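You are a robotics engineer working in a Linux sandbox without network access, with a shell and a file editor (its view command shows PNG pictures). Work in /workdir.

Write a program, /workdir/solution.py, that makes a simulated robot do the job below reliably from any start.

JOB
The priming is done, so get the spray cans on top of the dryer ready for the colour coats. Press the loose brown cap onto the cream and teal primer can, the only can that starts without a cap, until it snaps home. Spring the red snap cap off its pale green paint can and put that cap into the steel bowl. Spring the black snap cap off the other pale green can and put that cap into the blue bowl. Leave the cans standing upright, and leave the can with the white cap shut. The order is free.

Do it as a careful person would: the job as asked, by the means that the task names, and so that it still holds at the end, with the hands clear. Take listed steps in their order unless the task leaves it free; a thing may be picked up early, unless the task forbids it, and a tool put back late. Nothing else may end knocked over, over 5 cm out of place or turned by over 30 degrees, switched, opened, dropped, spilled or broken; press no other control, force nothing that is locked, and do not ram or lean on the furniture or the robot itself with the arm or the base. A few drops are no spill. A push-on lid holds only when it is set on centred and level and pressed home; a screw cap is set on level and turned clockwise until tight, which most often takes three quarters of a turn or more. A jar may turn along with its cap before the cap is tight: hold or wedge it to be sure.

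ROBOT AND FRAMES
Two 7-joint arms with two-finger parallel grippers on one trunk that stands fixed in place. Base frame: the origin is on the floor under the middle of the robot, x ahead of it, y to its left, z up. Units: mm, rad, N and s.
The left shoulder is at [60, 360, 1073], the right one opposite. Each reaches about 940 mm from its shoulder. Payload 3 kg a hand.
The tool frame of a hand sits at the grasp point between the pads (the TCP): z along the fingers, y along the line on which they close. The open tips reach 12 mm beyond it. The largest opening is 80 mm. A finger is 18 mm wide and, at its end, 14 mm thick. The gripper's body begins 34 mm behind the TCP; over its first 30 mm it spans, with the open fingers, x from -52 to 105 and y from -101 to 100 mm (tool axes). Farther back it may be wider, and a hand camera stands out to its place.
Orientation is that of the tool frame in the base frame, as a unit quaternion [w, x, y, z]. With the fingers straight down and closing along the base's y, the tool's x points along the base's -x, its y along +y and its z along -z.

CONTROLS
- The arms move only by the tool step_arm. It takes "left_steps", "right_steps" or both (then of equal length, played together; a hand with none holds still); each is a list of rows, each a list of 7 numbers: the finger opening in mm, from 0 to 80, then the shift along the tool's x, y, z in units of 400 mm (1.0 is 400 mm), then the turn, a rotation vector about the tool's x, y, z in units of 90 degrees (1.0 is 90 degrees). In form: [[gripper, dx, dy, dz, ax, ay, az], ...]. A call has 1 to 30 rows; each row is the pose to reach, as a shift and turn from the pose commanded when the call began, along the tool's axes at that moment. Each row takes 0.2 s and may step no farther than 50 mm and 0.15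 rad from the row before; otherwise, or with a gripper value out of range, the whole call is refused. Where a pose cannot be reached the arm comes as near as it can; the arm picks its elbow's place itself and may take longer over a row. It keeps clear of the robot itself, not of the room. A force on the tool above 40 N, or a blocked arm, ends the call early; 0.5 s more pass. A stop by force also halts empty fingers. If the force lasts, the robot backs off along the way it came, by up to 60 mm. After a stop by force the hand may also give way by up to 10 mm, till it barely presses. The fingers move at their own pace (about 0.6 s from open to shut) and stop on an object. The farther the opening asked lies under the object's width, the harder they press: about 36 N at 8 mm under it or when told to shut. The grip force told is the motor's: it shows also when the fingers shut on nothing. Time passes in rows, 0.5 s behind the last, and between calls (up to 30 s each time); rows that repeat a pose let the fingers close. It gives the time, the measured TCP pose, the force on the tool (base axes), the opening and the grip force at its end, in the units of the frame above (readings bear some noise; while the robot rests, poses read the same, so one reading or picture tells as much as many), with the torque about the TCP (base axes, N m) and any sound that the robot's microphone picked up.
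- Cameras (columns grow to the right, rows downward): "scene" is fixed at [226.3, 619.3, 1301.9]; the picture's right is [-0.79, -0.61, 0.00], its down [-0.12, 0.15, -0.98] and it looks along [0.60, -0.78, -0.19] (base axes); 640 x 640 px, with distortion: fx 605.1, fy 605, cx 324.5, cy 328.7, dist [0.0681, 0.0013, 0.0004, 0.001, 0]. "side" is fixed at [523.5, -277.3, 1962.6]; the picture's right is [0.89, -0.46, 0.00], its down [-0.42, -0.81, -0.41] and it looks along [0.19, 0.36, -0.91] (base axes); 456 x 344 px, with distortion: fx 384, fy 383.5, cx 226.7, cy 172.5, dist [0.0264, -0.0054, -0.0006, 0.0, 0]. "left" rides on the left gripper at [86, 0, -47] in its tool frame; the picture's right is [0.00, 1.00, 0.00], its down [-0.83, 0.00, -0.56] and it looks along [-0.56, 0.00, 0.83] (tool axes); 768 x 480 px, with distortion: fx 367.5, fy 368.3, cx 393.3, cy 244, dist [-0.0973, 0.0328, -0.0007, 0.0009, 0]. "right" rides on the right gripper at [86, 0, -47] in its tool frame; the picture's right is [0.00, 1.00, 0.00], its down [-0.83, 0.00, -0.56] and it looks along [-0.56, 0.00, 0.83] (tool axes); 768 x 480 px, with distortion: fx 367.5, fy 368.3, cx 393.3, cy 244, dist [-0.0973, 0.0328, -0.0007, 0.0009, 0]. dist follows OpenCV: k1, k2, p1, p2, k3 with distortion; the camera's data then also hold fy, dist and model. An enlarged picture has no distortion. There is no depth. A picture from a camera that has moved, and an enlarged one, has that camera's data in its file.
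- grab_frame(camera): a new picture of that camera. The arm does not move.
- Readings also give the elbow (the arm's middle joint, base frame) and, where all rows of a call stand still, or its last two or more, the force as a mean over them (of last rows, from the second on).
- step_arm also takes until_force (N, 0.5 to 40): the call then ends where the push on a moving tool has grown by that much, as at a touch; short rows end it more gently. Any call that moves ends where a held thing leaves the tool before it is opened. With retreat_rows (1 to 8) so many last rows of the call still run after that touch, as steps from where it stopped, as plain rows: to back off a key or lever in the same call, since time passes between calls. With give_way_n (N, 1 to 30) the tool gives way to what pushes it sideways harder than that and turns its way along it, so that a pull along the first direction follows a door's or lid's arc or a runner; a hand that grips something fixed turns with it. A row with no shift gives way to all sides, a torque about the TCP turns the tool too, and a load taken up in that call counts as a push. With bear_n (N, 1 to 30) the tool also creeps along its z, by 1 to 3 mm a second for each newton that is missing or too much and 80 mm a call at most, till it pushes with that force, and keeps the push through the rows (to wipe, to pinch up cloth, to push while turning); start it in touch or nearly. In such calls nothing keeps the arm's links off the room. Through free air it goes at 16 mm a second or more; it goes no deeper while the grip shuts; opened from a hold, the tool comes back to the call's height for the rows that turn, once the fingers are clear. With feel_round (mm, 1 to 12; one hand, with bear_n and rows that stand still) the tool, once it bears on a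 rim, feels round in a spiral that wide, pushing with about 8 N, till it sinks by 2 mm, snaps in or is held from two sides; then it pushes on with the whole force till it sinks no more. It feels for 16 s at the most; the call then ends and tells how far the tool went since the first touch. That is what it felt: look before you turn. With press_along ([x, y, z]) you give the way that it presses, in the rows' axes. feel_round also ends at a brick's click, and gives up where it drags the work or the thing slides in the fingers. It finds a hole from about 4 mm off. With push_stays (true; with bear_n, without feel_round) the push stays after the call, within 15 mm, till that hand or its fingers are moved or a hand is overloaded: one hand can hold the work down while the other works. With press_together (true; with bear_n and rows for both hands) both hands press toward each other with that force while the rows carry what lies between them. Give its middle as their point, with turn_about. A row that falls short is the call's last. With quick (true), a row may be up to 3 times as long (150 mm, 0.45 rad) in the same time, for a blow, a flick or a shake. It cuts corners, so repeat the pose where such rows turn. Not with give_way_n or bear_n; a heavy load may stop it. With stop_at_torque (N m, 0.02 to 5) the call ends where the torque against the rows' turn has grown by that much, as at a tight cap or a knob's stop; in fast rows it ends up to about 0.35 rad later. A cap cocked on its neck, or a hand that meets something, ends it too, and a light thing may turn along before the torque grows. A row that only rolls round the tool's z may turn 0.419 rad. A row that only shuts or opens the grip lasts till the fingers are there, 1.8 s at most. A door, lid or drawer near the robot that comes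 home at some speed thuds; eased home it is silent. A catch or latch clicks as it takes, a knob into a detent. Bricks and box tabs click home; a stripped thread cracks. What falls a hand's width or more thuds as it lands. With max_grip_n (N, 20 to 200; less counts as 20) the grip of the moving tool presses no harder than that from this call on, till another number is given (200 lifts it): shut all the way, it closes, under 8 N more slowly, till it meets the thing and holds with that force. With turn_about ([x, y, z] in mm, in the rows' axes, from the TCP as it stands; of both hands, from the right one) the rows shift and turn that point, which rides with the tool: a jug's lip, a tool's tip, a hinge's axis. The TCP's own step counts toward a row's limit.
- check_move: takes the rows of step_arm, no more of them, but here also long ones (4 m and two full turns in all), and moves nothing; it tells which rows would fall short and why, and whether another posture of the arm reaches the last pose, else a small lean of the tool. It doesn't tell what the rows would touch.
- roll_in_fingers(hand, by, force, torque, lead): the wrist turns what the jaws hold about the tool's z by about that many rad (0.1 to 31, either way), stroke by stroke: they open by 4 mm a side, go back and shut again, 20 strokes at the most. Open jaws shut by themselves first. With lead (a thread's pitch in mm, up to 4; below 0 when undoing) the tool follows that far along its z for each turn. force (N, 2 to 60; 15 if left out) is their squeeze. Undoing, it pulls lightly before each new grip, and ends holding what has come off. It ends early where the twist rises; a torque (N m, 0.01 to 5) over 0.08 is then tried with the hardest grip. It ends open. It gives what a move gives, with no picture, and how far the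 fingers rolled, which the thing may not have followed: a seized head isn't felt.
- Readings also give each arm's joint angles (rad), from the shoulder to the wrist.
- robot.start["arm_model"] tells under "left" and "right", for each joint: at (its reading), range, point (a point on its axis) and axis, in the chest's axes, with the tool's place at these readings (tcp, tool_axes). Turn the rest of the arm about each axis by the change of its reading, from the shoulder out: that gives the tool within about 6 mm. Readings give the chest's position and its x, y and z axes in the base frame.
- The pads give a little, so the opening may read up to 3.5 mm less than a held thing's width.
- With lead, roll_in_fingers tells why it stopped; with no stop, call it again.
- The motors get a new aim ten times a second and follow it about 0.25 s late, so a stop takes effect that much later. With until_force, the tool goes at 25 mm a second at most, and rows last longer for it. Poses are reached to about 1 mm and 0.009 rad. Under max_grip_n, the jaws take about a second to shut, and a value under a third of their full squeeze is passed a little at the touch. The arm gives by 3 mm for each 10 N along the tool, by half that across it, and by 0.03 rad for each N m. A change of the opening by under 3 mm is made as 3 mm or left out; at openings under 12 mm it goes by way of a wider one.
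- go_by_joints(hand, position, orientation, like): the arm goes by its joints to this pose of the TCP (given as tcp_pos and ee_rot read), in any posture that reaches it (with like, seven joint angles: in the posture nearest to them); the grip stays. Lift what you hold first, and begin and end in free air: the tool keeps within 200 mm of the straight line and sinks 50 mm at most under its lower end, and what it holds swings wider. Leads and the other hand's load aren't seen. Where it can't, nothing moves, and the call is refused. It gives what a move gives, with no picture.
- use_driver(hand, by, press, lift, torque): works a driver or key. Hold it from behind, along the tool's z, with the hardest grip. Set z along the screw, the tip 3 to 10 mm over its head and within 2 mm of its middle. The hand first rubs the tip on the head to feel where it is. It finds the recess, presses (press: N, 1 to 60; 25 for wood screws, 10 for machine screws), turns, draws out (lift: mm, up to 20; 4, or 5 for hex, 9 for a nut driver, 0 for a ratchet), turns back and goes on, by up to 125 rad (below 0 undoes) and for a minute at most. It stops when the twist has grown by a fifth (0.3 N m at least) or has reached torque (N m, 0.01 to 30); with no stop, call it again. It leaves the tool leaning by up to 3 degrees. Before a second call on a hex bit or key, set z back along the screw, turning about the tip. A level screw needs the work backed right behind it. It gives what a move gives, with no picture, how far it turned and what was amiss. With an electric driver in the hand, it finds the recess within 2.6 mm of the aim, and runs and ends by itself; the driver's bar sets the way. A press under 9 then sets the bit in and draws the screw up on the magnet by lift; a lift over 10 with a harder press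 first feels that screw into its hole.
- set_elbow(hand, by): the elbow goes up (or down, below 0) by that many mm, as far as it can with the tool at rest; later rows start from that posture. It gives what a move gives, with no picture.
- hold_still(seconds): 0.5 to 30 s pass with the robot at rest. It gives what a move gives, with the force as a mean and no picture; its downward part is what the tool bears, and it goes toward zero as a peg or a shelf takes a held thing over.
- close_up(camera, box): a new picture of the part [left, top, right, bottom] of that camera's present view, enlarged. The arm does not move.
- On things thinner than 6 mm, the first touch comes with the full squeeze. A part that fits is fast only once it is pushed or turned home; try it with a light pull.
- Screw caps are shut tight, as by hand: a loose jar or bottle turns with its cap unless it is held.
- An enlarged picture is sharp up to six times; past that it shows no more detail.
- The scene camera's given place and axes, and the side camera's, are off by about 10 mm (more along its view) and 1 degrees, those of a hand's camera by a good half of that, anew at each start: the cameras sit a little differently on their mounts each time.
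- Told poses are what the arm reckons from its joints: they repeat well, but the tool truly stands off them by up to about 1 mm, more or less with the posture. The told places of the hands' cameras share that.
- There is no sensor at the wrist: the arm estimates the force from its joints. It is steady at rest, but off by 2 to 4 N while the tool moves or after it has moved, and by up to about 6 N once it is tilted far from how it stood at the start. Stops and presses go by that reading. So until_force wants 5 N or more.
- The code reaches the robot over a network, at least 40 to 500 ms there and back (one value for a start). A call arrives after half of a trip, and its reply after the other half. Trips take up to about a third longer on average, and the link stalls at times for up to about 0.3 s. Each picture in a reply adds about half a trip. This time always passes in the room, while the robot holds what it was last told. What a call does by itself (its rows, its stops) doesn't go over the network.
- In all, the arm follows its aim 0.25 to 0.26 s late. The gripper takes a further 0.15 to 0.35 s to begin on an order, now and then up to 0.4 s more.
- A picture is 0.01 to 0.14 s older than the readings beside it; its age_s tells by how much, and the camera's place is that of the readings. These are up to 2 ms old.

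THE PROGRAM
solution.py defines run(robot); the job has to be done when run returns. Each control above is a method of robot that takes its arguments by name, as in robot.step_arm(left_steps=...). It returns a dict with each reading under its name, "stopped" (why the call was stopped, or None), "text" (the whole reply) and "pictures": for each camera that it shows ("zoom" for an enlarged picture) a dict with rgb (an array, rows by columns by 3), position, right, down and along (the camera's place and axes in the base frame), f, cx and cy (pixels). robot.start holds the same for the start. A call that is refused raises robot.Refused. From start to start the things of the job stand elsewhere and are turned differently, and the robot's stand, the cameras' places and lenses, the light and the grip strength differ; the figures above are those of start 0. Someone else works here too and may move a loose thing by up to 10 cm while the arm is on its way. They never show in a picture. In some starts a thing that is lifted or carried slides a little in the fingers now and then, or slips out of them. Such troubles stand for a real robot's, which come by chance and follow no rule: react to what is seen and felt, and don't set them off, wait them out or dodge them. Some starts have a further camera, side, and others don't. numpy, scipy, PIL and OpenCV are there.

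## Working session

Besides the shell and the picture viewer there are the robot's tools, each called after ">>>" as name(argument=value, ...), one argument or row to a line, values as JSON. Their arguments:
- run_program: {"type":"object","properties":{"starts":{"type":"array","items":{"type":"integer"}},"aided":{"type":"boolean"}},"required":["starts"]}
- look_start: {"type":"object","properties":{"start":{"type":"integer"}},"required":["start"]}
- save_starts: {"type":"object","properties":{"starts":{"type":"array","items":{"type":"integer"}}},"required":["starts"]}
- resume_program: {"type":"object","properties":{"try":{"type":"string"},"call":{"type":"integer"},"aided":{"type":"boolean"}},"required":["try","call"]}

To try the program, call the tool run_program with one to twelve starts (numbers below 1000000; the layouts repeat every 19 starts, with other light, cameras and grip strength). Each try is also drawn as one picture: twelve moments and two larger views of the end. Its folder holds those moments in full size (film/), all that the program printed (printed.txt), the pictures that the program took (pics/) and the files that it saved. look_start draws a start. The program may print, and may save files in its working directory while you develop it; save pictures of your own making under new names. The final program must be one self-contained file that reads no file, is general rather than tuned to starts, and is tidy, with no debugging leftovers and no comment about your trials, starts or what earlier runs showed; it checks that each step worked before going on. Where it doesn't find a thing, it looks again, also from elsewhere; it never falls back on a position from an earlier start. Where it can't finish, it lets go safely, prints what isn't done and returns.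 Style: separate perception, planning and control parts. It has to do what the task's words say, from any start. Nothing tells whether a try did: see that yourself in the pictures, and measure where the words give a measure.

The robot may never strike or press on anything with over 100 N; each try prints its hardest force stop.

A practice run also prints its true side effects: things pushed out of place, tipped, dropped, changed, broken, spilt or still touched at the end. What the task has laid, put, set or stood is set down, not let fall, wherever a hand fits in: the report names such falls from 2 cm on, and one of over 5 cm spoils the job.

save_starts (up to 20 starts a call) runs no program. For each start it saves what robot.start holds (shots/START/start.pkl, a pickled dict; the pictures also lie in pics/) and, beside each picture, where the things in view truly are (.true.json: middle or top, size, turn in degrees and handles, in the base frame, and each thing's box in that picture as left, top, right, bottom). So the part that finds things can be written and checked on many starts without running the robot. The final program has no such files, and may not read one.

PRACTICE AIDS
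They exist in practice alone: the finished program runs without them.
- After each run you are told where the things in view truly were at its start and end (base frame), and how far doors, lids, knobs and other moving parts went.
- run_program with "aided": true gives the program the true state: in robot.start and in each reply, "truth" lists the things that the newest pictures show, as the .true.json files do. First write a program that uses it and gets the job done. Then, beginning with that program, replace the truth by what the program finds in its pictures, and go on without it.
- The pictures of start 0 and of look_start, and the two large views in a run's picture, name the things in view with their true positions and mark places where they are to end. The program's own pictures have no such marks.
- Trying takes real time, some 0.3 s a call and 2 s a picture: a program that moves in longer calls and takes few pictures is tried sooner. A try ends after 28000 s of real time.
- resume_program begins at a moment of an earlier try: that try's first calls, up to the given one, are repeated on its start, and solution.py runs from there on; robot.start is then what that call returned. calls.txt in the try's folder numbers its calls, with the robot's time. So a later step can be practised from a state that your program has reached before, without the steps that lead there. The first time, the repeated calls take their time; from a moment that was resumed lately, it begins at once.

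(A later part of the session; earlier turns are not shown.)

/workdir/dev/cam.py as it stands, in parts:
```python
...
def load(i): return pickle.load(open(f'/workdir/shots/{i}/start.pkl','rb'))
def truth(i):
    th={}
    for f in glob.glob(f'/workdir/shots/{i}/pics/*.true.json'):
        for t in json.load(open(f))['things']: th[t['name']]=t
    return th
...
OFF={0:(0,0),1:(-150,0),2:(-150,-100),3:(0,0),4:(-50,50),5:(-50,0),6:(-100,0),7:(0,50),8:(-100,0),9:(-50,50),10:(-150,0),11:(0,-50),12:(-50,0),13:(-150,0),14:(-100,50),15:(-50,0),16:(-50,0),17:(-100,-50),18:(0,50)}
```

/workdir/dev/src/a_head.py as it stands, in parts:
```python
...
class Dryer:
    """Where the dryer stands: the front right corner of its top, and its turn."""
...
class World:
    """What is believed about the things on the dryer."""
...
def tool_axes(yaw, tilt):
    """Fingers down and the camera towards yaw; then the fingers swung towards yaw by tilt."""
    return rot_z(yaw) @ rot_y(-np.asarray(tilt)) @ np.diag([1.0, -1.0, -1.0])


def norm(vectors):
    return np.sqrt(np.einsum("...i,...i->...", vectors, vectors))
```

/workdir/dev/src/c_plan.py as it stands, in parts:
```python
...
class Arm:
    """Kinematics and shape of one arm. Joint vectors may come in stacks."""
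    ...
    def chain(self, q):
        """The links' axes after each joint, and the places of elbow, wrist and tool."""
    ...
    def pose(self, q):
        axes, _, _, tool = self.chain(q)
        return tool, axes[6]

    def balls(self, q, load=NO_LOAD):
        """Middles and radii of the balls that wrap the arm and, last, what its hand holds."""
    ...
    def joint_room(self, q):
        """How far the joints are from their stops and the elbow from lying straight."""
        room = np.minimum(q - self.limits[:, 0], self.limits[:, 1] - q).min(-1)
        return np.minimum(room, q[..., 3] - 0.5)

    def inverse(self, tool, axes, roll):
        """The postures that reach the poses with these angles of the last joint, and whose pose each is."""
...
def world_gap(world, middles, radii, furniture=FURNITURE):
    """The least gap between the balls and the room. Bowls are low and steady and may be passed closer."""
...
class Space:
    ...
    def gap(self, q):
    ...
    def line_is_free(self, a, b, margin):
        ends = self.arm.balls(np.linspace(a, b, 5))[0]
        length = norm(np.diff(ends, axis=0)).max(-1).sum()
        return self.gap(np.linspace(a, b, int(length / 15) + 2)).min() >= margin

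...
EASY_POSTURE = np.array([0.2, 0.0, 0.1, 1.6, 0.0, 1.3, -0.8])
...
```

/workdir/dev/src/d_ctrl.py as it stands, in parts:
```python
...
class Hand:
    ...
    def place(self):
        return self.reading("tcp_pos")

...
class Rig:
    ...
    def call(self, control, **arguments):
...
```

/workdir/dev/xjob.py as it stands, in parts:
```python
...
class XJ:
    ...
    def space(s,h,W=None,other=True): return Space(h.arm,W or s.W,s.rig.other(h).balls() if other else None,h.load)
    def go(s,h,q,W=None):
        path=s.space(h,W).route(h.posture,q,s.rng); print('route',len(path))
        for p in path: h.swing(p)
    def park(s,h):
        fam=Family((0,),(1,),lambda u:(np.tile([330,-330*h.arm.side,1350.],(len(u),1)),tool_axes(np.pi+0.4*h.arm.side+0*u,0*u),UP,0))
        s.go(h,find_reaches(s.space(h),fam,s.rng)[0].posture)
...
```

```bash
cd /workdir; grep room runs/005_start0/printed.txt | cut -c1-130; tail -1 runs/005_start0/printed.txt | cut -c1-250
```

```text
[ 0.2   0.71  0.7   0.6  -0.51  1.85  0.43] room 0.10 d 1.46 bulge 73 sink 0 ok dq 0.02 dp 1.1 dt 3.5
[ 0.01  0.71  0.82  0.76 -0.97  1.31 -2.4 ] room 0.26 d 2.83 bulge 11 sink 0 ok dq 0.07 dp 0.4 dt 5.0
[-0.79  0.72  1.6   1.82 -2.02  1.6  -1.39] room 0.84 d 1.11 bulge 75 sink 32 ok dq 0.08 dp 0.4 dt 2.8
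[ 0.01  0.63  1.03  0.86 -0.47  1.28 -0.15] room 0.36 d 1.48 bulge 70 sink 12 ok dq 0.01 dp 0.4 dt 3.2
[-0.7   1.    1.73  1.75  2.35 -0.12 -0.19] room 0.45 d 2.82 bulge 111 sink 0 ok dq 0.08 dp 0.6 dt 4.7
[-0.22  0.85  1.58  0.95 -0.8   1.16 -3.34] room 0.31 d 3.23 bulge 138 sink 0 ok dq 0.06 dp 0.5 dt 5.5
[-1.24  0.76  1.79  2.04 -1.93  0.99 -1.63] room 0.93 d 1.73 bulge 44 sink 0 ok dq 0.05 dp 0.5 dt 3.5
[-0.02  0.75  1.49  0.69 -1.32  2.53 -0.77] room 0.19 d 1.59 bulge 105 sink 0 ok dq 0.12 dp 0.1 dt 3.2
[-0.92  1.06  1.85  1.95 -1.7   0.74 -2.31] room 0.66 d 1.75 bulge 136 sink 33 ok dq 0.09 dp 0.4 dt 3.6
[-0.16  0.92  1.77  0.82 -0.51  2.82 -2.31] room 0.30 d 2.17 bulge 111 sink 30 ok dq 0.06 dp 0.6 dt 4.0
[-0.32  1.04  1.5   0.93 -1.87  1.62 -1.88] room 0.43 d 1.39 bulge 73 sink 26 ok dq 0.09 dp 0.8 dt 3.0
[ 0.64  0.6   0.35  0.95 -0.66  1.84 -1.18] room 0.45 d 1.13 bulge 69 sink 22 ok dq 0.01 dp 0.6 dt 3.0
[ 0.51  1.01 -0.37  0.68  0.04  0.22  0.28] room 0.18 d 1.62 bulge 82 sink 34 REF it found no way there; nothing moved
[ 0.14  0.56  0.59  0.94  0.06  1.95 -2.1 ] room 0.44 d 0.92 bulge 20 sink 5 ok dq 0.03 dp 0.8 dt 2.7
[-0.13  0.93  1.46  0.96  0.03  2.22 -1.69] room 0.46 d 0.83 bulge 43 sink 14 ok dq 0.02 dp 0.8 dt 2.4
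[-0.2   0.52  1.08  0.98  0.17  1.95 -1.6 ] room 0.48 d 0.39 bulge 11 sink 0 ok dq 0.01 dp 0.3 dt 1.8
[ 0.17  0.45  0.57  0.6  -0.37  2.44 -3.39] room 0.10 d 1.79 bulge 26 sink 5 ok dq 0.12 dp 0.6 dt 3.6
[-0.29  0.63  1.    0.86 -0.39  1.17 -0.22] room 0.36 d 3.15 bulge 37 sink 25 REF it found no way there; nothing moved
[ 1.37  0.65 -0.94  0.95  0.51  2.55 -3.15] room 0.45 d 1.63 bulge 57 sink 3 ok dq 0.05 dp 0.5 dt 4.4
[ 1.3   0.38 -0.71  0.97  0.55  2.2  -2.4 ] room 0.47 d 0.77 bulge 10 sink 0 ok dq 0.09 dp 0.7 dt 2.2
[ 0.58  0.65 -0.39  0.94 -0.47  1.56 -1.61] room 0.44 d 0.99 bulge 52 sink 0 ok dq 0.02 dp 0.5 dt 2.5
[ 0.83  0.9  -1.09  0.61 -0.71  2.36 -1.76] room 0.11 d 0.78 bulge 56 sink 0 ok dq 0.05 dp 0.6 dt 2.2
[ 0.95  0.74 -0.75  0.9  -0.65  0.8  -1.95] room 0.40 d 1.57 bulge 82 sink 0 ok dq 0.01 dp 0.2 dt 3.2
[ 1.37  0.43 -1.04  0.93  0.46  2.04  0.61] room 0.43 d 2.56 bulge 48 sink 12 ok dq 0.04 dp 0.4 dt 4.6
[ 0.8   0.96 -1.1   0.98 -0.07  0.22  0.9 ] room 0.48 d 1.82 bulge 72 sink 0 REF it found no way there; nothing moved
[ 0.26  0.88  0.48  0.97 -0.08  0.2  -0.31] room 0.47 d 1.84 bulge 109 sink 32 ok dq 0.04 dp 0.8 dt 3.9
[-0.04  0.21  0.53  0.97 -0.05  2.1  -2.65] room 0.47 d 2.32 bulge 64 sink 0 ok dq 0.04 dp 0.5 dt 4.3
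[ 0.05  1.13  1.36  0.86 -2.3   1.35 -1.79] room 0.36 d 2.24 bulge 70 sink 0 ok dq 0.78 dp 1.2 dt 3.2
{'stopped': None, 'text': 'right hand would fall short: row 1, 2 (row 1: the arm is stretched; short by 5.0 mm and 0.0 rad; no clear posture reaches the last pose from here)', 'right hand would fall short': 'row 1, 2 (row 1: the arm is stretched; sho
```

```bash
cd /workdir; cat > dev/off.py <<'E'
import sys; sys.path.insert(0,'/workdir/dev')
import cam
from cam import load,truth,OFF
for f in ('a_head','b_see','c_plan','d_ctrl'):
    try: exec(compile(open(f'/workdir/dev/src/{f}.py').read(),f,'exec'))
    except FileNotFoundError: pass
np.set_printoptions(precision=2,suppress=True,linewidth=200)
TN={'primer':'primer can','red':'red paint can','black':'black paint can','steel':'dog food bowl','blue':'dog water bowl'}
def tworld(i):
    th=truth(i%19); g=lambda n:np.array(th[n]['centre'][:2]); o=np.array(OFF[i%19],float)
    return World(Dryer(o+[500,-370],0.),{**{n:g(TN[n]) for n in('primer','red','black')},'white':o+[990,200]},{n:g(TN[n]) for n in('steel','blue')},{'primer':o+[660,210]})
ST=load(0); AL,AR=Arm('left',ST),Arm('right',ST)
E
cat > dev/t1.py <<'E'
exec(open('/workdir/dev/off.py').read())
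import re
W=tworld(0); prev=None
for l in open('runs/005_start0/printed.txt'):
    if 'room' not in l: continue
    g=np.array(l[1:l.index(']')].split(),float); ok='REF' not in l
    if prev is not None:
        Q=np.linspace(prev,g,40); m,r=AR.balls(Q); p,A=AR.pose(g)
        hz=(m[:,AR.link_of=='hand',2]-r[AR.link_of=='hand']).min(1)
        print(ok,p.round(),A[:,2],'gap end %d path %d'%(world_gap(W,m[-1],r),world_gap(W,m,r).min()),'handsink %d'%(min(hz[0],hz[-1])-hz.min()))
    if ok: prev=g
p=np.array([[400,120,1400.]]*200); q,_=AL.inverse(p,np.array([tool_axes(np.pi/2,-np.pi/2)]*200),np.linspace(-3.6,2,200)); print(q[::8])
E
python3 dev/t1.py
```

```text
True [ 819. -119. 1318.] [ 0.62 -0.12 -0.78] gap end 88 path 88 handsink 3
True [ 736. -215. 1237.] [ 0.75 -0.61 -0.27] gap end 57 path 54 handsink 5
True [ 687.   60. 1363.] [ 0.35  0.44 -0.83] gap end 195 path 42 handsink 16
True [ 612.   34. 1211.] [ 0.43  0.9  -0.08] gap end 61 path 59 handsink 0
True [ 697.   54. 1399.] [ 0.36  0.64 -0.68] gap end 134 path 61 handsink 0
True [ 715. -238. 1215.] [ 0.89 -0.19 -0.42] gap end 46 path 46 handsink 0
True [ 582. -162. 1332.] [-0.12 -0.45 -0.88] gap end 149 path 43 handsink 0
True [ 651.  -39. 1261.] [ 0.73  0.49 -0.48] gap end 124 path 96 handsink 12
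True [ 452. -138. 1319.] [-0.59 -0.38 -0.71] gap end 130 path 86 handsink 30
True [ 859. -255. 1236.] [ 0.53 -0.47 -0.7 ] gap end 45 path 45 handsink 36
True [ 583.   72. 1192.] [ 0.21 -0.44 -0.87] gap end 95 path 44 handsink 31
False [ 923.  -31. 1243.] [ 0.93  0.21 -0.29] gap end 41 path 41 handsink 26
True [ 576.   -6. 1230.] [-0.39  0.13 -0.91] gap end 120 path 73 handsink 14
True [ 453.   20. 1276.] [-0.82  0.07 -0.57] gap end 126 path 76 handsink 30
True [ 517.    1. 1339.] [-0.46  0.35 -0.82] gap end 181 path 126 handsink 0
True [ 531. -161. 1377.] [-0.23 -0.2  -0.95] gap end 140 path 140 handsink 1
False [ 796. -142. 1378.] [ 0.51  0.4  -0.76] gap end 76 path 76 handsink 21
True [ 370.   49. 1225.] [-0.58 -0.43 -0.69] gap end 204 path 140 handsink 1
True [ 376.   90. 1317.] [-0.41 -0.04 -0.91] gap end 265 path 204 handsink 0
True [ 777. -232. 1210.] [ 0.19 -0.62 -0.76] gap end 58 path 58 handsink 0
True [ 597. -280. 1375.] [-0.46 -0.86 -0.24] gap end 50 path 30 handsink 0
True [ 815.   -0. 1345.] [ 0.91 -0.33 -0.26] gap end 143 path 50 handsink 0
True [ 484.   32. 1344.] [-0.1   0.   -0.99] gap end 269 path 143 handsink 6
False [ 915. -139. 1312.] [ 0.97 -0.2  -0.13] gap end 55 path 55 handsink 0
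True [ 844.   95. 1212.] [ 0.69  0.61 -0.39] gap end 54 path 39 handsink 4
True [ 542. -159. 1382.] [-0.13  0.   -0.99] gap end 135 path 54 handsink 0
True [ 861.  -16. 1233.] [ 0.87 -0.36 -0.32] gap end 47 path 47 handsink 0
[[-0.36 -0.74  0.3   2.37  1.76  1.73 -1.66]
 [-1.14 -1.08  0.66  2.42  2.24  2.29 -1.43]
 [-1.38 -1.28  0.73  2.46  2.58  2.47 -1.21]
 [ 1.   -0.85 -0.5   2.39  1.22  0.91 -1.6 ]
 [ 1.42 -1.1  -0.67  2.44  0.82  0.58 -1.38]
 [ 1.59 -1.24 -0.74  2.47  0.49  0.46 -1.15]
 [ 1.7  -1.35 -0.79  2.49  0.17  0.41 -0.93]
 [ 1.79 -1.45 -0.84  2.49 -0.14  0.41 -0.7 ]
 [ 1.89 -1.56 -0.87  2.47 -0.46  0.45 -0.48]]
```

```bash
cd /workdir; cat dev/src/a_head.py dev/src/c_plan.py dev/src/d_ctrl.py dev/xjob.py - > solution.py <<'E'
def run(robot):
    x=XJ(robot); W=x.W; L,R=x.L,x.R; rng=x.rng
    x.park(L); x.park(R); home=R.posture
    def gj(g,tag='',like=True):
        g=np.array(g,float); place,axes=R.arm.pose(g); t=x.rig.reply['t']
        try:
            r=x.rig.call("go_by_joints", hand='right', position=place.tolist(),orientation=np.roll(Rotation.from_matrix(axes).as_quat(), 1).tolist(),**({'like':g.tolist()} if like else {}))
            print(tag,g,'ok',R.posture-g,'dp %.1f dt %.1f'%(norm(R.place-place),r['t']-t)); return True
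        except Trouble as e: print(tag,g,'REF'); return False
    for a,b in [([0.64,0.6,0.35,0.95,-0.66,1.84,-1.18],[0.51,1.01,-0.37,0.68,0.04,0.22,0.28]),([0.17,0.45,0.57,0.6,-0.37,2.44,-3.39],[-0.29,0.63,1.,0.86,-0.39,1.17,-0.22]),([1.37,0.43,-1.04,0.93,0.46,2.04,0.61],[0.8,0.96,-1.1,0.98,-0.07,0.22,0.9]),([-0.04,0.21,0.53,0.97,-0.05,2.1,-2.65],[0.05,1.13,1.36,0.86,-2.3,1.35,-1.79])]:
        a=np.array(a); b=np.array(b)
        x.go(R,a); print(' from',R.posture)
        if gj(b,'direct'): x.go(R,a)
        for u in (0.25,0.5,0.75,0.9,1): gj(a+u*(b-a),u)
    x.go(R,home)
    for z in (1060,1010,980,960,945,935):
        N=200; q,_=R.arm.inverse(np.array([[640,-110,z]]*N,float),np.array([tool_axes(np.pi/2,0)]*N),np.linspace(-3.6,2,N))
        g=q[np.argmin(norm(q-EASY_POSTURE))]
        if z==1060: x.go(R,g)
        gj(g,'z%d gap %d'%(z,x.space(R).gap(g)))
E
```

```text
(no output)
```

>>> run_program(
  starts=[0],
  aided=true,
)

```text
start 0: the program ran to its end; ended at 85 s after 42 calls; force stops 5, the hardest at 61 N; side effects: black paint/cap is still touched; picture: runs/006_start0/film.png
truly, at the start (base frame, mm): primer can middle [874.0, 192.0, 1007.0], turned -128.0 degrees; red paint can middle [695.0, -215.0, 1023.0], turned 121.0 degrees; red paint can cap middle [695.0, -215.0, 1116.0], turned 121.0 degrees; dog food bowl middle [952.0, -229.0, 935.0], turned 121.0 degrees; black paint can middle [669.0, -1.0, 1007.0], turned -93.0 degrees; black paint can cap middle [669.0, -1.0, 1084.0], turned -93.0 degrees; dog water bowl middle [834.0, 5.0, 938.0], turned 88.0 degrees; primer can cap middle [660.0, 210.0, 934.0], turned 0.0 degrees; fabric rinse bottle cap middle [635.0, 520.0, 1146.0], turned -48.0 degrees;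 fabric rinse bottle middle [635.0, 520.0, 1069.0], turned -48.0 degrees
truly, at the end (base frame, mm): primer can middle [874.0, 192.0, 1007.0], turned -128.0 degrees; red paint can middle [695.0, -215.0, 1023.0], turned 121.0 degrees; red paint can cap middle [695.0, -215.0, 1116.0], turned 121.0 degrees; dog food bowl middle [952.0, -229.0, 935.0], turned 121.0 degrees; black paint can middle [670.0, 0.0, 1007.0], turned -92.0 degrees; black paint can cap middle [670.0, 0.0, 1085.0], turned -92.0 degrees; dog water bowl middle [834.0, 5.0, 938.0], turned 88.0 degrees; primer can cap middle [660.0, 210.0, 934.0], turned 0.0 degrees; fabric rinse bottle cap middle [635.0, 520.0, 1146.0], turned -48.0 degrees
truly, parts that move: dryer timer turns from 0 (shut) to 150 (open) degrees: 0 at the start, 0 to 0 on the way, 0 at the end; dryer heat dial turns from 0 (shut) to 100 (open) degrees: 50 at the start, 50 to 50 on the way, 50 at the end; dryer start button slides from 0 (shut) to 4 (open) mm: -0 at the start, -0 to -0 on the way, -0 at the end
8  1.8  -1.81] ok [ 0.04  0.   -0.05 -0.03  0.02  0.01 -0.01] dp 1.0 dt 2.2
0.75 [-0.17  0.58  0.89  0.79 -0.39  1.49 -1.01] ok [ 0.02 -0.01 -0.04 -0.    0.02  0.   -0.01] dp 0.4 dt 2.1
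0.9 [-0.24  0.61  0.96  0.83 -0.39  1.3  -0.54] ok [ 0.02 -0.02 -0.05  0.01  0.04 -0.01 -0.01] dp 0.4 dt 1.7
1 [-0.29  0.63  1.    0.86 -0.39  1.17 -0.22] ok [ 0.01 -0.01 -0.03  0.01  0.03 -0.01 -0.01] dp 0.6 dt 1.5
route 1
 from [ 1.34  0.4  -0.96  0.94  0.42  2.03  0.64]
direct [ 0.8   0.96 -1.1   0.98 -0.07  0.22  0.9 ] REF
0.25 [ 1.23  0.56 -1.06  0.94  0.33  1.58  0.68] ok [-0.02 -0.01  0.04 -0.   -0.02  0.    0.01] dp 0.4 dt 2.1
0.5 [ 1.08  0.7  -1.07  0.96  0.2   1.13  0.76] ok [-0.19 -0.12  0.41 -0.01 -0.34  0.01  0.12] dp 1.2 dt 1.7
0.75 [ 0.94  0.83 -1.08  0.97  0.06  0.68  0.83] ok [-0.47 -0.21  0.95 -0.05 -0.89  0.13  0.32] dp 0.3 dt 1.9
0.9 [ 0.86  0.91 -1.09  0.97 -0.02  0.4   0.87] ok [-0.01 -0.01  0.02 -0.   -0.03  0.    0.02] dp 0.3 dt 2.5
1 [ 0.8   0.96 -1.1   0.98 -0.07  0.22  0.9 ] ok [-0.  0. -0. -0.  0. -0. -0.] dp 0.6 dt 1.3
route 2
 from [ 0.02  0.2   0.45  0.97 -0.04  2.1  -2.67]
direct [ 0.05  1.13  1.36  0.86 -2.3   1.35 -1.79] ok [ 0.24 -0.26 -0.8  -0.04  0.67 -0.26  0.09] dp 0.5 dt 3.2
route 1
0.25 [-0.02  0.44  0.74  0.94 -0.61  1.91 -2.44] ok [ 0.02 -0.01 -0.04  0.01  0.02 -0.01 -0.  ] dp 0.5 dt 2.0
0.5 [ 0.    0.67  0.95  0.92 -1.18  1.73 -2.22] ok [ 0.03 -0.02 -0.07  0.01  0.05 -0.02 -0.01] dp 0.4 dt 1.7
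0.75 [ 0.03  0.9   1.15  0.89 -1.74  1.54 -2.  ] ok [ 0.   -0.   -0.01 -0.    0.01 -0.   -0.  ] dp 0.1 dt 1.9
0.9 [ 0.04  1.04  1.28  0.87 -2.07  1.43 -1.88] ok [ 0.03 -0.05 -0.11 -0.01  0.1  -0.04  0.01] dp 0.8 dt 1.3
1 [ 0.05  1.13  1.36  0.86 -2.3   1.35 -1.79] ok [ 0.02 -0.05 -0.12 -0.01  0.11 -0.04  0.03] dp 0.9 dt 1.4
route 1
route 1
z1060 gap -6 [ 0.57  0.27 -0.18  1.75  0.05  1.13  1.94] ok [-0.02  0.    0.02 -0.01 -0.01  0.01  0.  ] dp 0.6 dt 1.1
z1010 gap -23 [ 0.54  0.31 -0.15  1.82  0.05  1.02  1.94] ok [-0.02 -0.06  0.   -0.01  0.08 -0.01 -0.07] dp 40.4 dt 1.4
z980 gap -23 [ 0.62  0.35 -0.23  1.85  0.1   0.95  1.92] ok [-0.1  -0.1   0.08 -0.01  0.09  0.01 -0.08] dp 66.2 dt 1.2
z960 gap -23 [ 0.68  0.38 -0.3   1.87  0.14  0.91  1.89] ok [-0.16 -0.13  0.15 -0.01  0.07  0.01 -0.08] dp 84.8 dt 1.2
z945 gap -23 [ 0.66  0.4  -0.28  1.88  0.14  0.88  1.89] ok [-0.16 -0.15  0.13 -0.02  0.1   0.03 -0.1 ] dp 97.8 dt 1.3
z935 gap -23 [ 0.65  0.42 -0.27  1.88  0.14  0.86  1.89] ok [-0.15 -0.16  0.13 -0.01  0.12  0.02 -0.11] dp 106.0 dt 1.3
```

```bash
cd /workdir; grep -v route runs/006_start0/printed.txt | cut -c1-150
```

```text
 from [ 0.67  0.59  0.3   0.95 -0.64  1.83 -1.19]
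direct [ 0.51  1.01 -0.37  0.68  0.04  0.22  0.28] REF
0.25 [ 0.61  0.7   0.17  0.88 -0.48  1.44 -0.81] ok [-0.    0.    0.01 -0.01 -0.    0.01  0.  ] dp 0.5 dt 2.1
0.5 [ 0.57  0.8  -0.01  0.81 -0.31  1.03 -0.45] ok [-0.    0.01  0.   -0.01 -0.    0.01 -0.  ] dp 0.7 dt 1.6
0.75 [ 0.54  0.91 -0.19  0.75 -0.14  0.62 -0.08] ok [-0.01  0.    0.02 -0.   -0.02  0.   -0.  ] dp 0.8 dt 1.7
0.9 [ 0.52  0.97 -0.3   0.71 -0.03  0.38  0.13] ok [-0.03 -0.01  0.07 -0.   -0.08 -0.    0.03] dp 0.6 dt 1.4
1 [ 0.51  1.01 -0.37  0.68  0.04  0.22  0.28] ok [-0.01 -0.01  0.02  0.01 -0.02 -0.    0.01] dp 1.1 dt 1.3
 from [ 0.23  0.43  0.43  0.62 -0.3   2.43 -3.42]
direct [-0.29  0.63  1.    0.86 -0.39  1.17 -0.22] REF
0.25 [ 0.06  0.49  0.68  0.67 -0.38  2.12 -2.6 ] ok [ 0.   -0.   -0.01  0.01  0.   -0.   -0.  ] dp 0.6 dt 2.5
0.5 [-0.06  0.54  0.78  0.73 -0.38  1.8  -1.81] ok [ 0.04  0.   -0.05 -0.03  0.02  0.01 -0.01] dp 1.0 dt 2.2
0.75 [-0.17  0.58  0.89  0.79 -0.39  1.49 -1.01] ok [ 0.02 -0.01 -0.04 -0.    0.02  0.   -0.01] dp 0.4 dt 2.1
0.9 [-0.24  0.61  0.96  0.83 -0.39  1.3  -0.54] ok [ 0.02 -0.02 -0.05  0.01  0.04 -0.01 -0.01] dp 0.4 dt 1.7
1 [-0.29  0.63  1.    0.86 -0.39  1.17 -0.22] ok [ 0.01 -0.01 -0.03  0.01  0.03 -0.01 -0.01] dp 0.6 dt 1.5
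 from [ 1.34  0.4  -0.96  0.94  0.42  2.03  0.64]
direct [ 0.8   0.96 -1.1   0.98 -0.07  0.22  0.9 ] REF
0.25 [ 1.23  0.56 -1.06  0.94  0.33  1.58  0.68] ok [-0.02 -0.01  0.04 -0.   -0.02  0.    0.01] dp 0.4 dt 2.1
0.5 [ 1.08  0.7  -1.07  0.96  0.2   1.13  0.76] ok [-0.19 -0.12  0.41 -0.01 -0.34  0.01  0.12] dp 1.2 dt 1.7
0.75 [ 0.94  0.83 -1.08  0.97  0.06  0.68  0.83] ok [-0.47 -0.21  0.95 -0.05 -0.89  0.13  0.32] dp 0.3 dt 1.9
0.9 [ 0.86  0.91 -1.09  0.97 -0.02  0.4   0.87] ok [-0.01 -0.01  0.02 -0.   -0.03  0.    0.02] dp 0.3 dt 2.5
1 [ 0.8   0.96 -1.1   0.98 -0.07  0.22  0.9 ] ok [-0.  0. -0. -0.  0. -0. -0.] dp 0.6 dt 1.3
 from [ 0.02  0.2   0.45  0.97 -0.04  2.1  -2.67]
direct [ 0.05  1.13  1.36  0.86 -2.3   1.35 -1.79] ok [ 0.24 -0.26 -0.8  -0.04  0.67 -0.26  0.09] dp 0.5 dt 3.2
0.25 [-0.02  0.44  0.74  0.94 -0.61  1.91 -2.44] ok [ 0.02 -0.01 -0.04  0.01  0.02 -0.01 -0.  ] dp 0.5 dt 2.0
0.5 [ 0.    0.67  0.95  0.92 -1.18  1.73 -2.22] ok [ 0.03 -0.02 -0.07  0.01  0.05 -0.02 -0.01] dp 0.4 dt 1.7
0.75 [ 0.03  0.9   1.15  0.89 -1.74  1.54 -2.  ] ok [ 0.   -0.   -0.01 -0.    0.01 -0.   -0.  ] dp 0.1 dt 1.9
0.9 [ 0.04  1.04  1.28  0.87 -2.07  1.43 -1.88] ok [ 0.03 -0.05 -0.11 -0.01  0.1  -0.04  0.01] dp 0.8 dt 1.3
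1 [ 0.05  1.13  1.36  0.86 -2.3   1.35 -1.79] ok [ 0.02 -0.05 -0.12 -0.01  0.11 -0.04  0.03] dp 0.9 dt 1.4
z1060 gap -6 [ 0.57  0.27 -0.18  1.75  0.05  1.13  1.94] ok [-0.02  0.    0.02 -0.01 -0.01  0.01  0.  ] dp 0.6 dt 1.1
z1010 gap -23 [ 0.54  0.31 -0.15  1.82  0.05  1.02  1.94] ok [-0.02 -0.06  0.   -0.01  0.08 -0.01 -0.07] dp 40.4 dt 1.4
z980 gap -23 [ 0.62  0.35 -0.23  1.85  0.1   0.95  1.92] ok [-0.1  -0.1   0.08 -0.01  0.09  0.01 -0.08] dp 66.2 dt 1.2
z960 gap -23 [ 0.68  0.38 -0.3   1.87  0.14  0.91  1.89] ok [-0.16 -0.13  0.15 -0.01  0.07  0.01 -0.08] dp 84.8 dt 1.2
z945 gap -23 [ 0.66  0.4  -0.28  1.88  0.14  0.88  1.89] ok [-0.16 -0.15  0.13 -0.02  0.1   0.03 -0.1 ] dp 97.8 dt 1.3
z935 gap -23 [ 0.65  0.42 -0.27  1.88  0.14  0.86  1.89] ok [-0.15 -0.16  0.13 -0.01  0.12  0.02 -0.11] dp 106.0 dt 1.3
```

```bash
cd /workdir; cat dev/src/a_head.py dev/src/c_plan.py dev/src/d_ctrl.py dev/xjob.py - > solution.py <<'E'
def run(robot):
    x=XJ(robot); W=x.W; L,R=x.L,x.R; rng=x.rng
    x.park(L); x.park(R); log=[]
    for it in range(400):
        sp=x.space(R); q0=R.posture; size=rng.choice([0.15,0.3,0.6])
        for k in range(300):
            g=q0+rng.normal(0,size,7)*[0.6,0.6,1,0.6,1,1,1]
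            g[3]-=0.15*(g[3]-1.0)
            if R.arm.joint_room(g)<0.1 or abs(g[[0,2]]).max()>1.9 or g[1]<-0.6: continue
            pl=R.arm.pose(np.linspace(q0,g,25))[0]; bulge=norm(pl-np.linspace(pl[0],pl[-1],25)).max(); sink=pl[[0,-1],2].min()-pl[:,2].min()
            if bulge>100 or sink>25 or pl[-1,0]<300 or pl[-1,1]<-450 or pl[-1,2]>1500: continue
            if sp.line_is_free(q0,g,min(80,sp.gap(q0)-2)): break
        else: break
        place,axes=R.arm.pose(g); t=x.rig.reply['t']
        try:
            r=x.rig.call("go_by_joints", hand='right', position=place.tolist(), like=g.tolist(),orientation=np.roll(Rotation.from_matrix(axes).as_quat(), 1).tolist())
            log.append([*q0,*g,*R.posture,r['t']-t])
            if r['stopped']: print(r['stopped']); break
        except Trouble as e: log.append([*q0,*g,*(g*np.nan),0])
    np.save('gj.npy',np.array(log))
E
```

```text
(no output)
```

>>> run_program(
  starts=[0],
  aided=true,
)

```text
start 0: the program ran to its end; ended at 113 s after 63 calls; force stops 0; side effects: none; picture: runs/007_start0/film.png
truly, at the start (base frame, mm): primer can middle [874.0, 192.0, 1007.0], turned -128.0 degrees; red paint can middle [695.0, -215.0, 1023.0], turned 121.0 degrees; red paint can cap middle [695.0, -215.0, 1116.0], turned 121.0 degrees; dog food bowl middle [952.0, -229.0, 935.0], turned 121.0 degrees; black paint can middle [669.0, -1.0, 1007.0], turned -93.0 degrees; black paint can cap middle [669.0, -1.0, 1084.0], turned -93.0 degrees; dog water bowl middle [834.0, 5.0, 938.0], turned 88.0 degrees; primer can cap middle [660.0, 210.0, 934.0], turned 0.0 degrees; fabric rinse bottle cap middle [635.0, 520.0, 1146.0], turned -48.0 degrees; fabric rinse bottle middle [635.0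, 520.0, 1069.0], turned -48.0 degrees
truly, at the end (base frame, mm): primer can middle [874.0, 192.0, 1007.0], turned -128.0 degrees; red paint can middle [695.0, -215.0, 1023.0], turned 121.0 degrees; red paint can cap middle [695.0, -215.0, 1116.0], turned 121.0 degrees; dog food bowl middle [952.0, -229.0, 935.0], turned 121.0 degrees; black paint can middle [669.0, -1.0, 1007.0], turned -93.0 degrees; black paint can cap middle [669.0, -1.0, 1084.0], turned -93.0 degrees; dog water bowl middle [834.0, 5.0, 938.0], turned 88.0 degrees; fabric rinse bottle cap middle [635.0, 520.0, 1146.0], turned -48.0 degrees
truly, parts that move: dryer timer turns from 0 (shut) to 150 (open) degrees: 0 at the start, 0 to 0 on the way, 0 at the end; stain spray trigger turns from 0 (shut) to 20 (open) degrees: -0 at the start, -0 to -0 on the way, -0 at the end; washer start button slides from 0 (shut) to 4 (open) mm: -0 at the start, -0 to -0 on the way, -0 at the end; washer power button slides from 0 (shut) to 4 (open) mm: -0 at the start, -0 to -0 on the way, -0 at the end
route 1
route 1
```

```bash
cd /workdir; cat > dev/t1.py <<'E'
exec(open('/workdir/dev/off.py').read())
import glob
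D=np.load(glob.glob('runs/007*/**/gj.npy',recursive=True)[0]); q0,g,q=D[:,:7],D[:,7:14],D[:,14:21]
dev=abs(q-g).max(1); print(len(D),'ref',np.isnan(dev).sum(),np.nanpercentile(dev,[50,90,97,100]))
for lo,hi in((0.5,0.75),(0.75,0.9),(0.9,1.1),(1.1,1.4),(1.4,3)):
    m=(g[:,3]>lo)&(g[:,3]<=hi); print(lo,m.sum(),np.isnan(dev[m]).sum(),np.nanpercentile(dev[m],[50,90,100]))
for k in np.flatnonzero(~(dev<0.17)): print(g[k],'step %.2f'%abs(g-q0)[k].max(),q[k]-g[k],'%.1f'%D[k,-1])
E
python3 dev/t1.py
```

```text
61 ref 2 [0.03 0.13 0.21 1.05]
0.5 4 0 [0.07 0.08 0.09]
0.75 5 0 [0.01 0.06 0.06]
0.9 15 1 [0.02 0.09 0.17]
1.1 18 0 [0.04 0.15 1.05]
1.4 19 1 [0.04 0.12 0.28]
[-0.21 -0.46  0.86  1.86 -1.35  1.78  0.21] step 1.38 [nan nan nan nan nan nan nan] 0.0
[ 0.99  0.01 -0.38  1.71 -0.33  0.76  0.27] step 0.31 [-0.27  0.    0.28 -0.01 -0.01  0.01 -0.  ] 1.3
[ 1.24 -0.1  -0.52  1.17 -0.76  2.02  0.25] step 0.22 [-0.18  0.01  0.16  0.    0.02 -0.01 -0.01] 1.4
[ 0.23  0.62  0.22  1.02 -0.51  0.29  0.17] step 0.96 [nan nan nan nan nan nan nan] 0.0
[-0.14  1.03  1.63  1.24 -0.51 -0.13  0.29] step 0.35 [-0.01 -0.08  0.11 -0.01  1.05  0.01 -1.02] 2.4
```

```bash
cd /workdir; cat > dev/t1.py <<'E'
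exec(open('/workdir/dev/off.py').read())
import glob
def sv(a,q):
    axes, elbow, wrist, tool = a.chain(q)
    spins = np.stack([x[..., 1] if j % 2 else a.side * x[..., 2] for j, x in enumerate(axes)], -2)
    levers = np.stack([tool - a.shoulder] * 3 + [tool - elbow] + [tool - wrist] * 2 + [0 * tool], -2)
    return np.linalg.svd(np.concatenate([np.cross(spins, levers) / 1000, spins], -1),compute_uv=False)[...,-1]
D=np.load(glob.glob('runs/007*/**/gj.npy',recursive=True)[0]); q0,g,q=D[:,:7],D[:,7:14],D[:,14:21]
dev=abs(q-g).max(1); W=tworld(0)
rows=[(a,b,d) for a,b,d in zip(q0,g,dev)]
for a,b in [([0.64,0.6,0.35,0.95,-0.66,1.84,-1.18],[0.51,1.01,-0.37,0.68,0.04,0.22,0.28]),([0.17,0.45,0.57,0.6,-0.37,2.44,-3.39],[-0.29,0.63,1.,0.86,-0.39,1.17,-0.22]),([1.37,0.43,-1.04,0.93,0.46,2.04,0.61],[0.8,0.96,-1.1,0.98,-0.07,0.22,0.9]),([-0.04,0.21,0.53,0.97,-0.05,2.1,-2.65],[0.05,1.13,1.36,0.86,-2.3,1.35,-1.79])]:
    rows.append((np.array(a),np.array(b),9))
rows.append((np.array([1.21,0.55,-1.02,0.94,0.31,1.58,0.69]),np.array([1.08,0.7,-1.07,0.96,0.2,1.13,0.76]),.41))
rows.append((np.array([0.89,0.58,-0.66,0.95,-0.14,1.14,0.88]),np.array([0.94,0.83,-1.08,0.97,0.06,0.68,0.83]),.95))
out=[]
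for a,b,d in rows:
    Q=np.linspace(a,b,40); s=sv(AR,Q); p,A=AR.pose(Q); m,r=AR.balls(Q)
    # deviation from chord as segment distance; orientation excursion
    u=(p[-1]-p[0]); t=((p-p[0])@u/(u@u)).clip(0,1); bul=norm(p-p[0]-t[:,None]*u).max()
    ang=lambda X,Y:np.arccos(((np.einsum('...ij,...ij->...',X,Y)-1)/2).clip(-1,1))
    exc=(ang(A,A[0])+ang(A,A[-1])).max()-ang(A[0],A[-1])
    out.append((np.nan_to_num(d,nan=9),s[-1],s.min(),bul,p[[0,-1],2].min()-p[:,2].min(),exc,world_gap(W,m,r).min(),abs(a-b).max(),p[:,2].max()-p[[0,-1],2].max()))
out=np.array(out); out=out[np.argsort(-out[:,0])]
np.set_printoptions(precision=3)
print('dev svend svmin bulge sink exc gap step rise');print(out[:16]); print(np.percentile(out[12:],[0,10,50,90,100],axis=0))
E
python3 dev/t1.py
```

```text
dev svend svmin bulge sink exc gap step rise
[[  9.      0.135   0.135  22.039   2.239   0.018 145.455   1.383   0.   ]
 [  9.      0.08    0.074  28.303   0.      0.02  123.263   0.965   0.   ]
 [  9.      0.049   0.018  34.774  29.745   0.283  76.145   3.17    0.   ]
 [  9.      0.031   0.031  79.987  34.959   0.019  41.011   1.62    0.   ]
 [  9.      0.068   0.05   31.468   0.      0.098  55.712   1.82    0.   ]
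 [  9.      0.061   0.059  58.23    0.      0.128  47.968   2.25    0.   ]
 [  1.053   0.102   0.102   9.605   0.      0.005 147.254   0.353   8.228]
 [  0.95    0.065   0.063  11.53    7.207   0.001 131.426   0.46    0.   ]
 [  0.41    0.061   0.056   3.782   0.625   0.001 176.795   0.45    0.   ]
 [  0.276   0.147   0.147   4.043   0.      0.    161.846   0.314   0.   ]
 [  0.181   0.097   0.097   1.594   0.      0.    140.8     0.219   0.   ]
 [  0.166   0.07    0.07    0.689   0.      0.    104.478   0.194   0.   ]
 [  0.143   0.142   0.142   2.84    0.      0.    140.587   0.47    0.   ]
 [  0.139   0.106   0.106   2.238   0.      0.     88.317   0.254   0.   ]
 [  0.128   0.13    0.13    0.631   0.      0.     87.974   0.184   0.   ]
 [  0.114   0.075   0.075  12.12    0.      0.007 104.063   0.664   0.   ]]
[[  0.003   0.021   0.018   0.631   0.      0.     73.589   0.095   0.   ]
 [  0.008   0.043   0.033   1.86    0.      0.     87.868   0.174   0.   ]
 [  0.033   0.1     0.086   5.087   0.      0.001 116.558   0.321   0.   ]
 [  0.099   0.153   0.146  23.161   0.493   0.008 170.726   0.707   0.   ]
 [  0.143   0.193   0.174  48.604  19.808   0.029 240.7     1.059   1.421]]
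```

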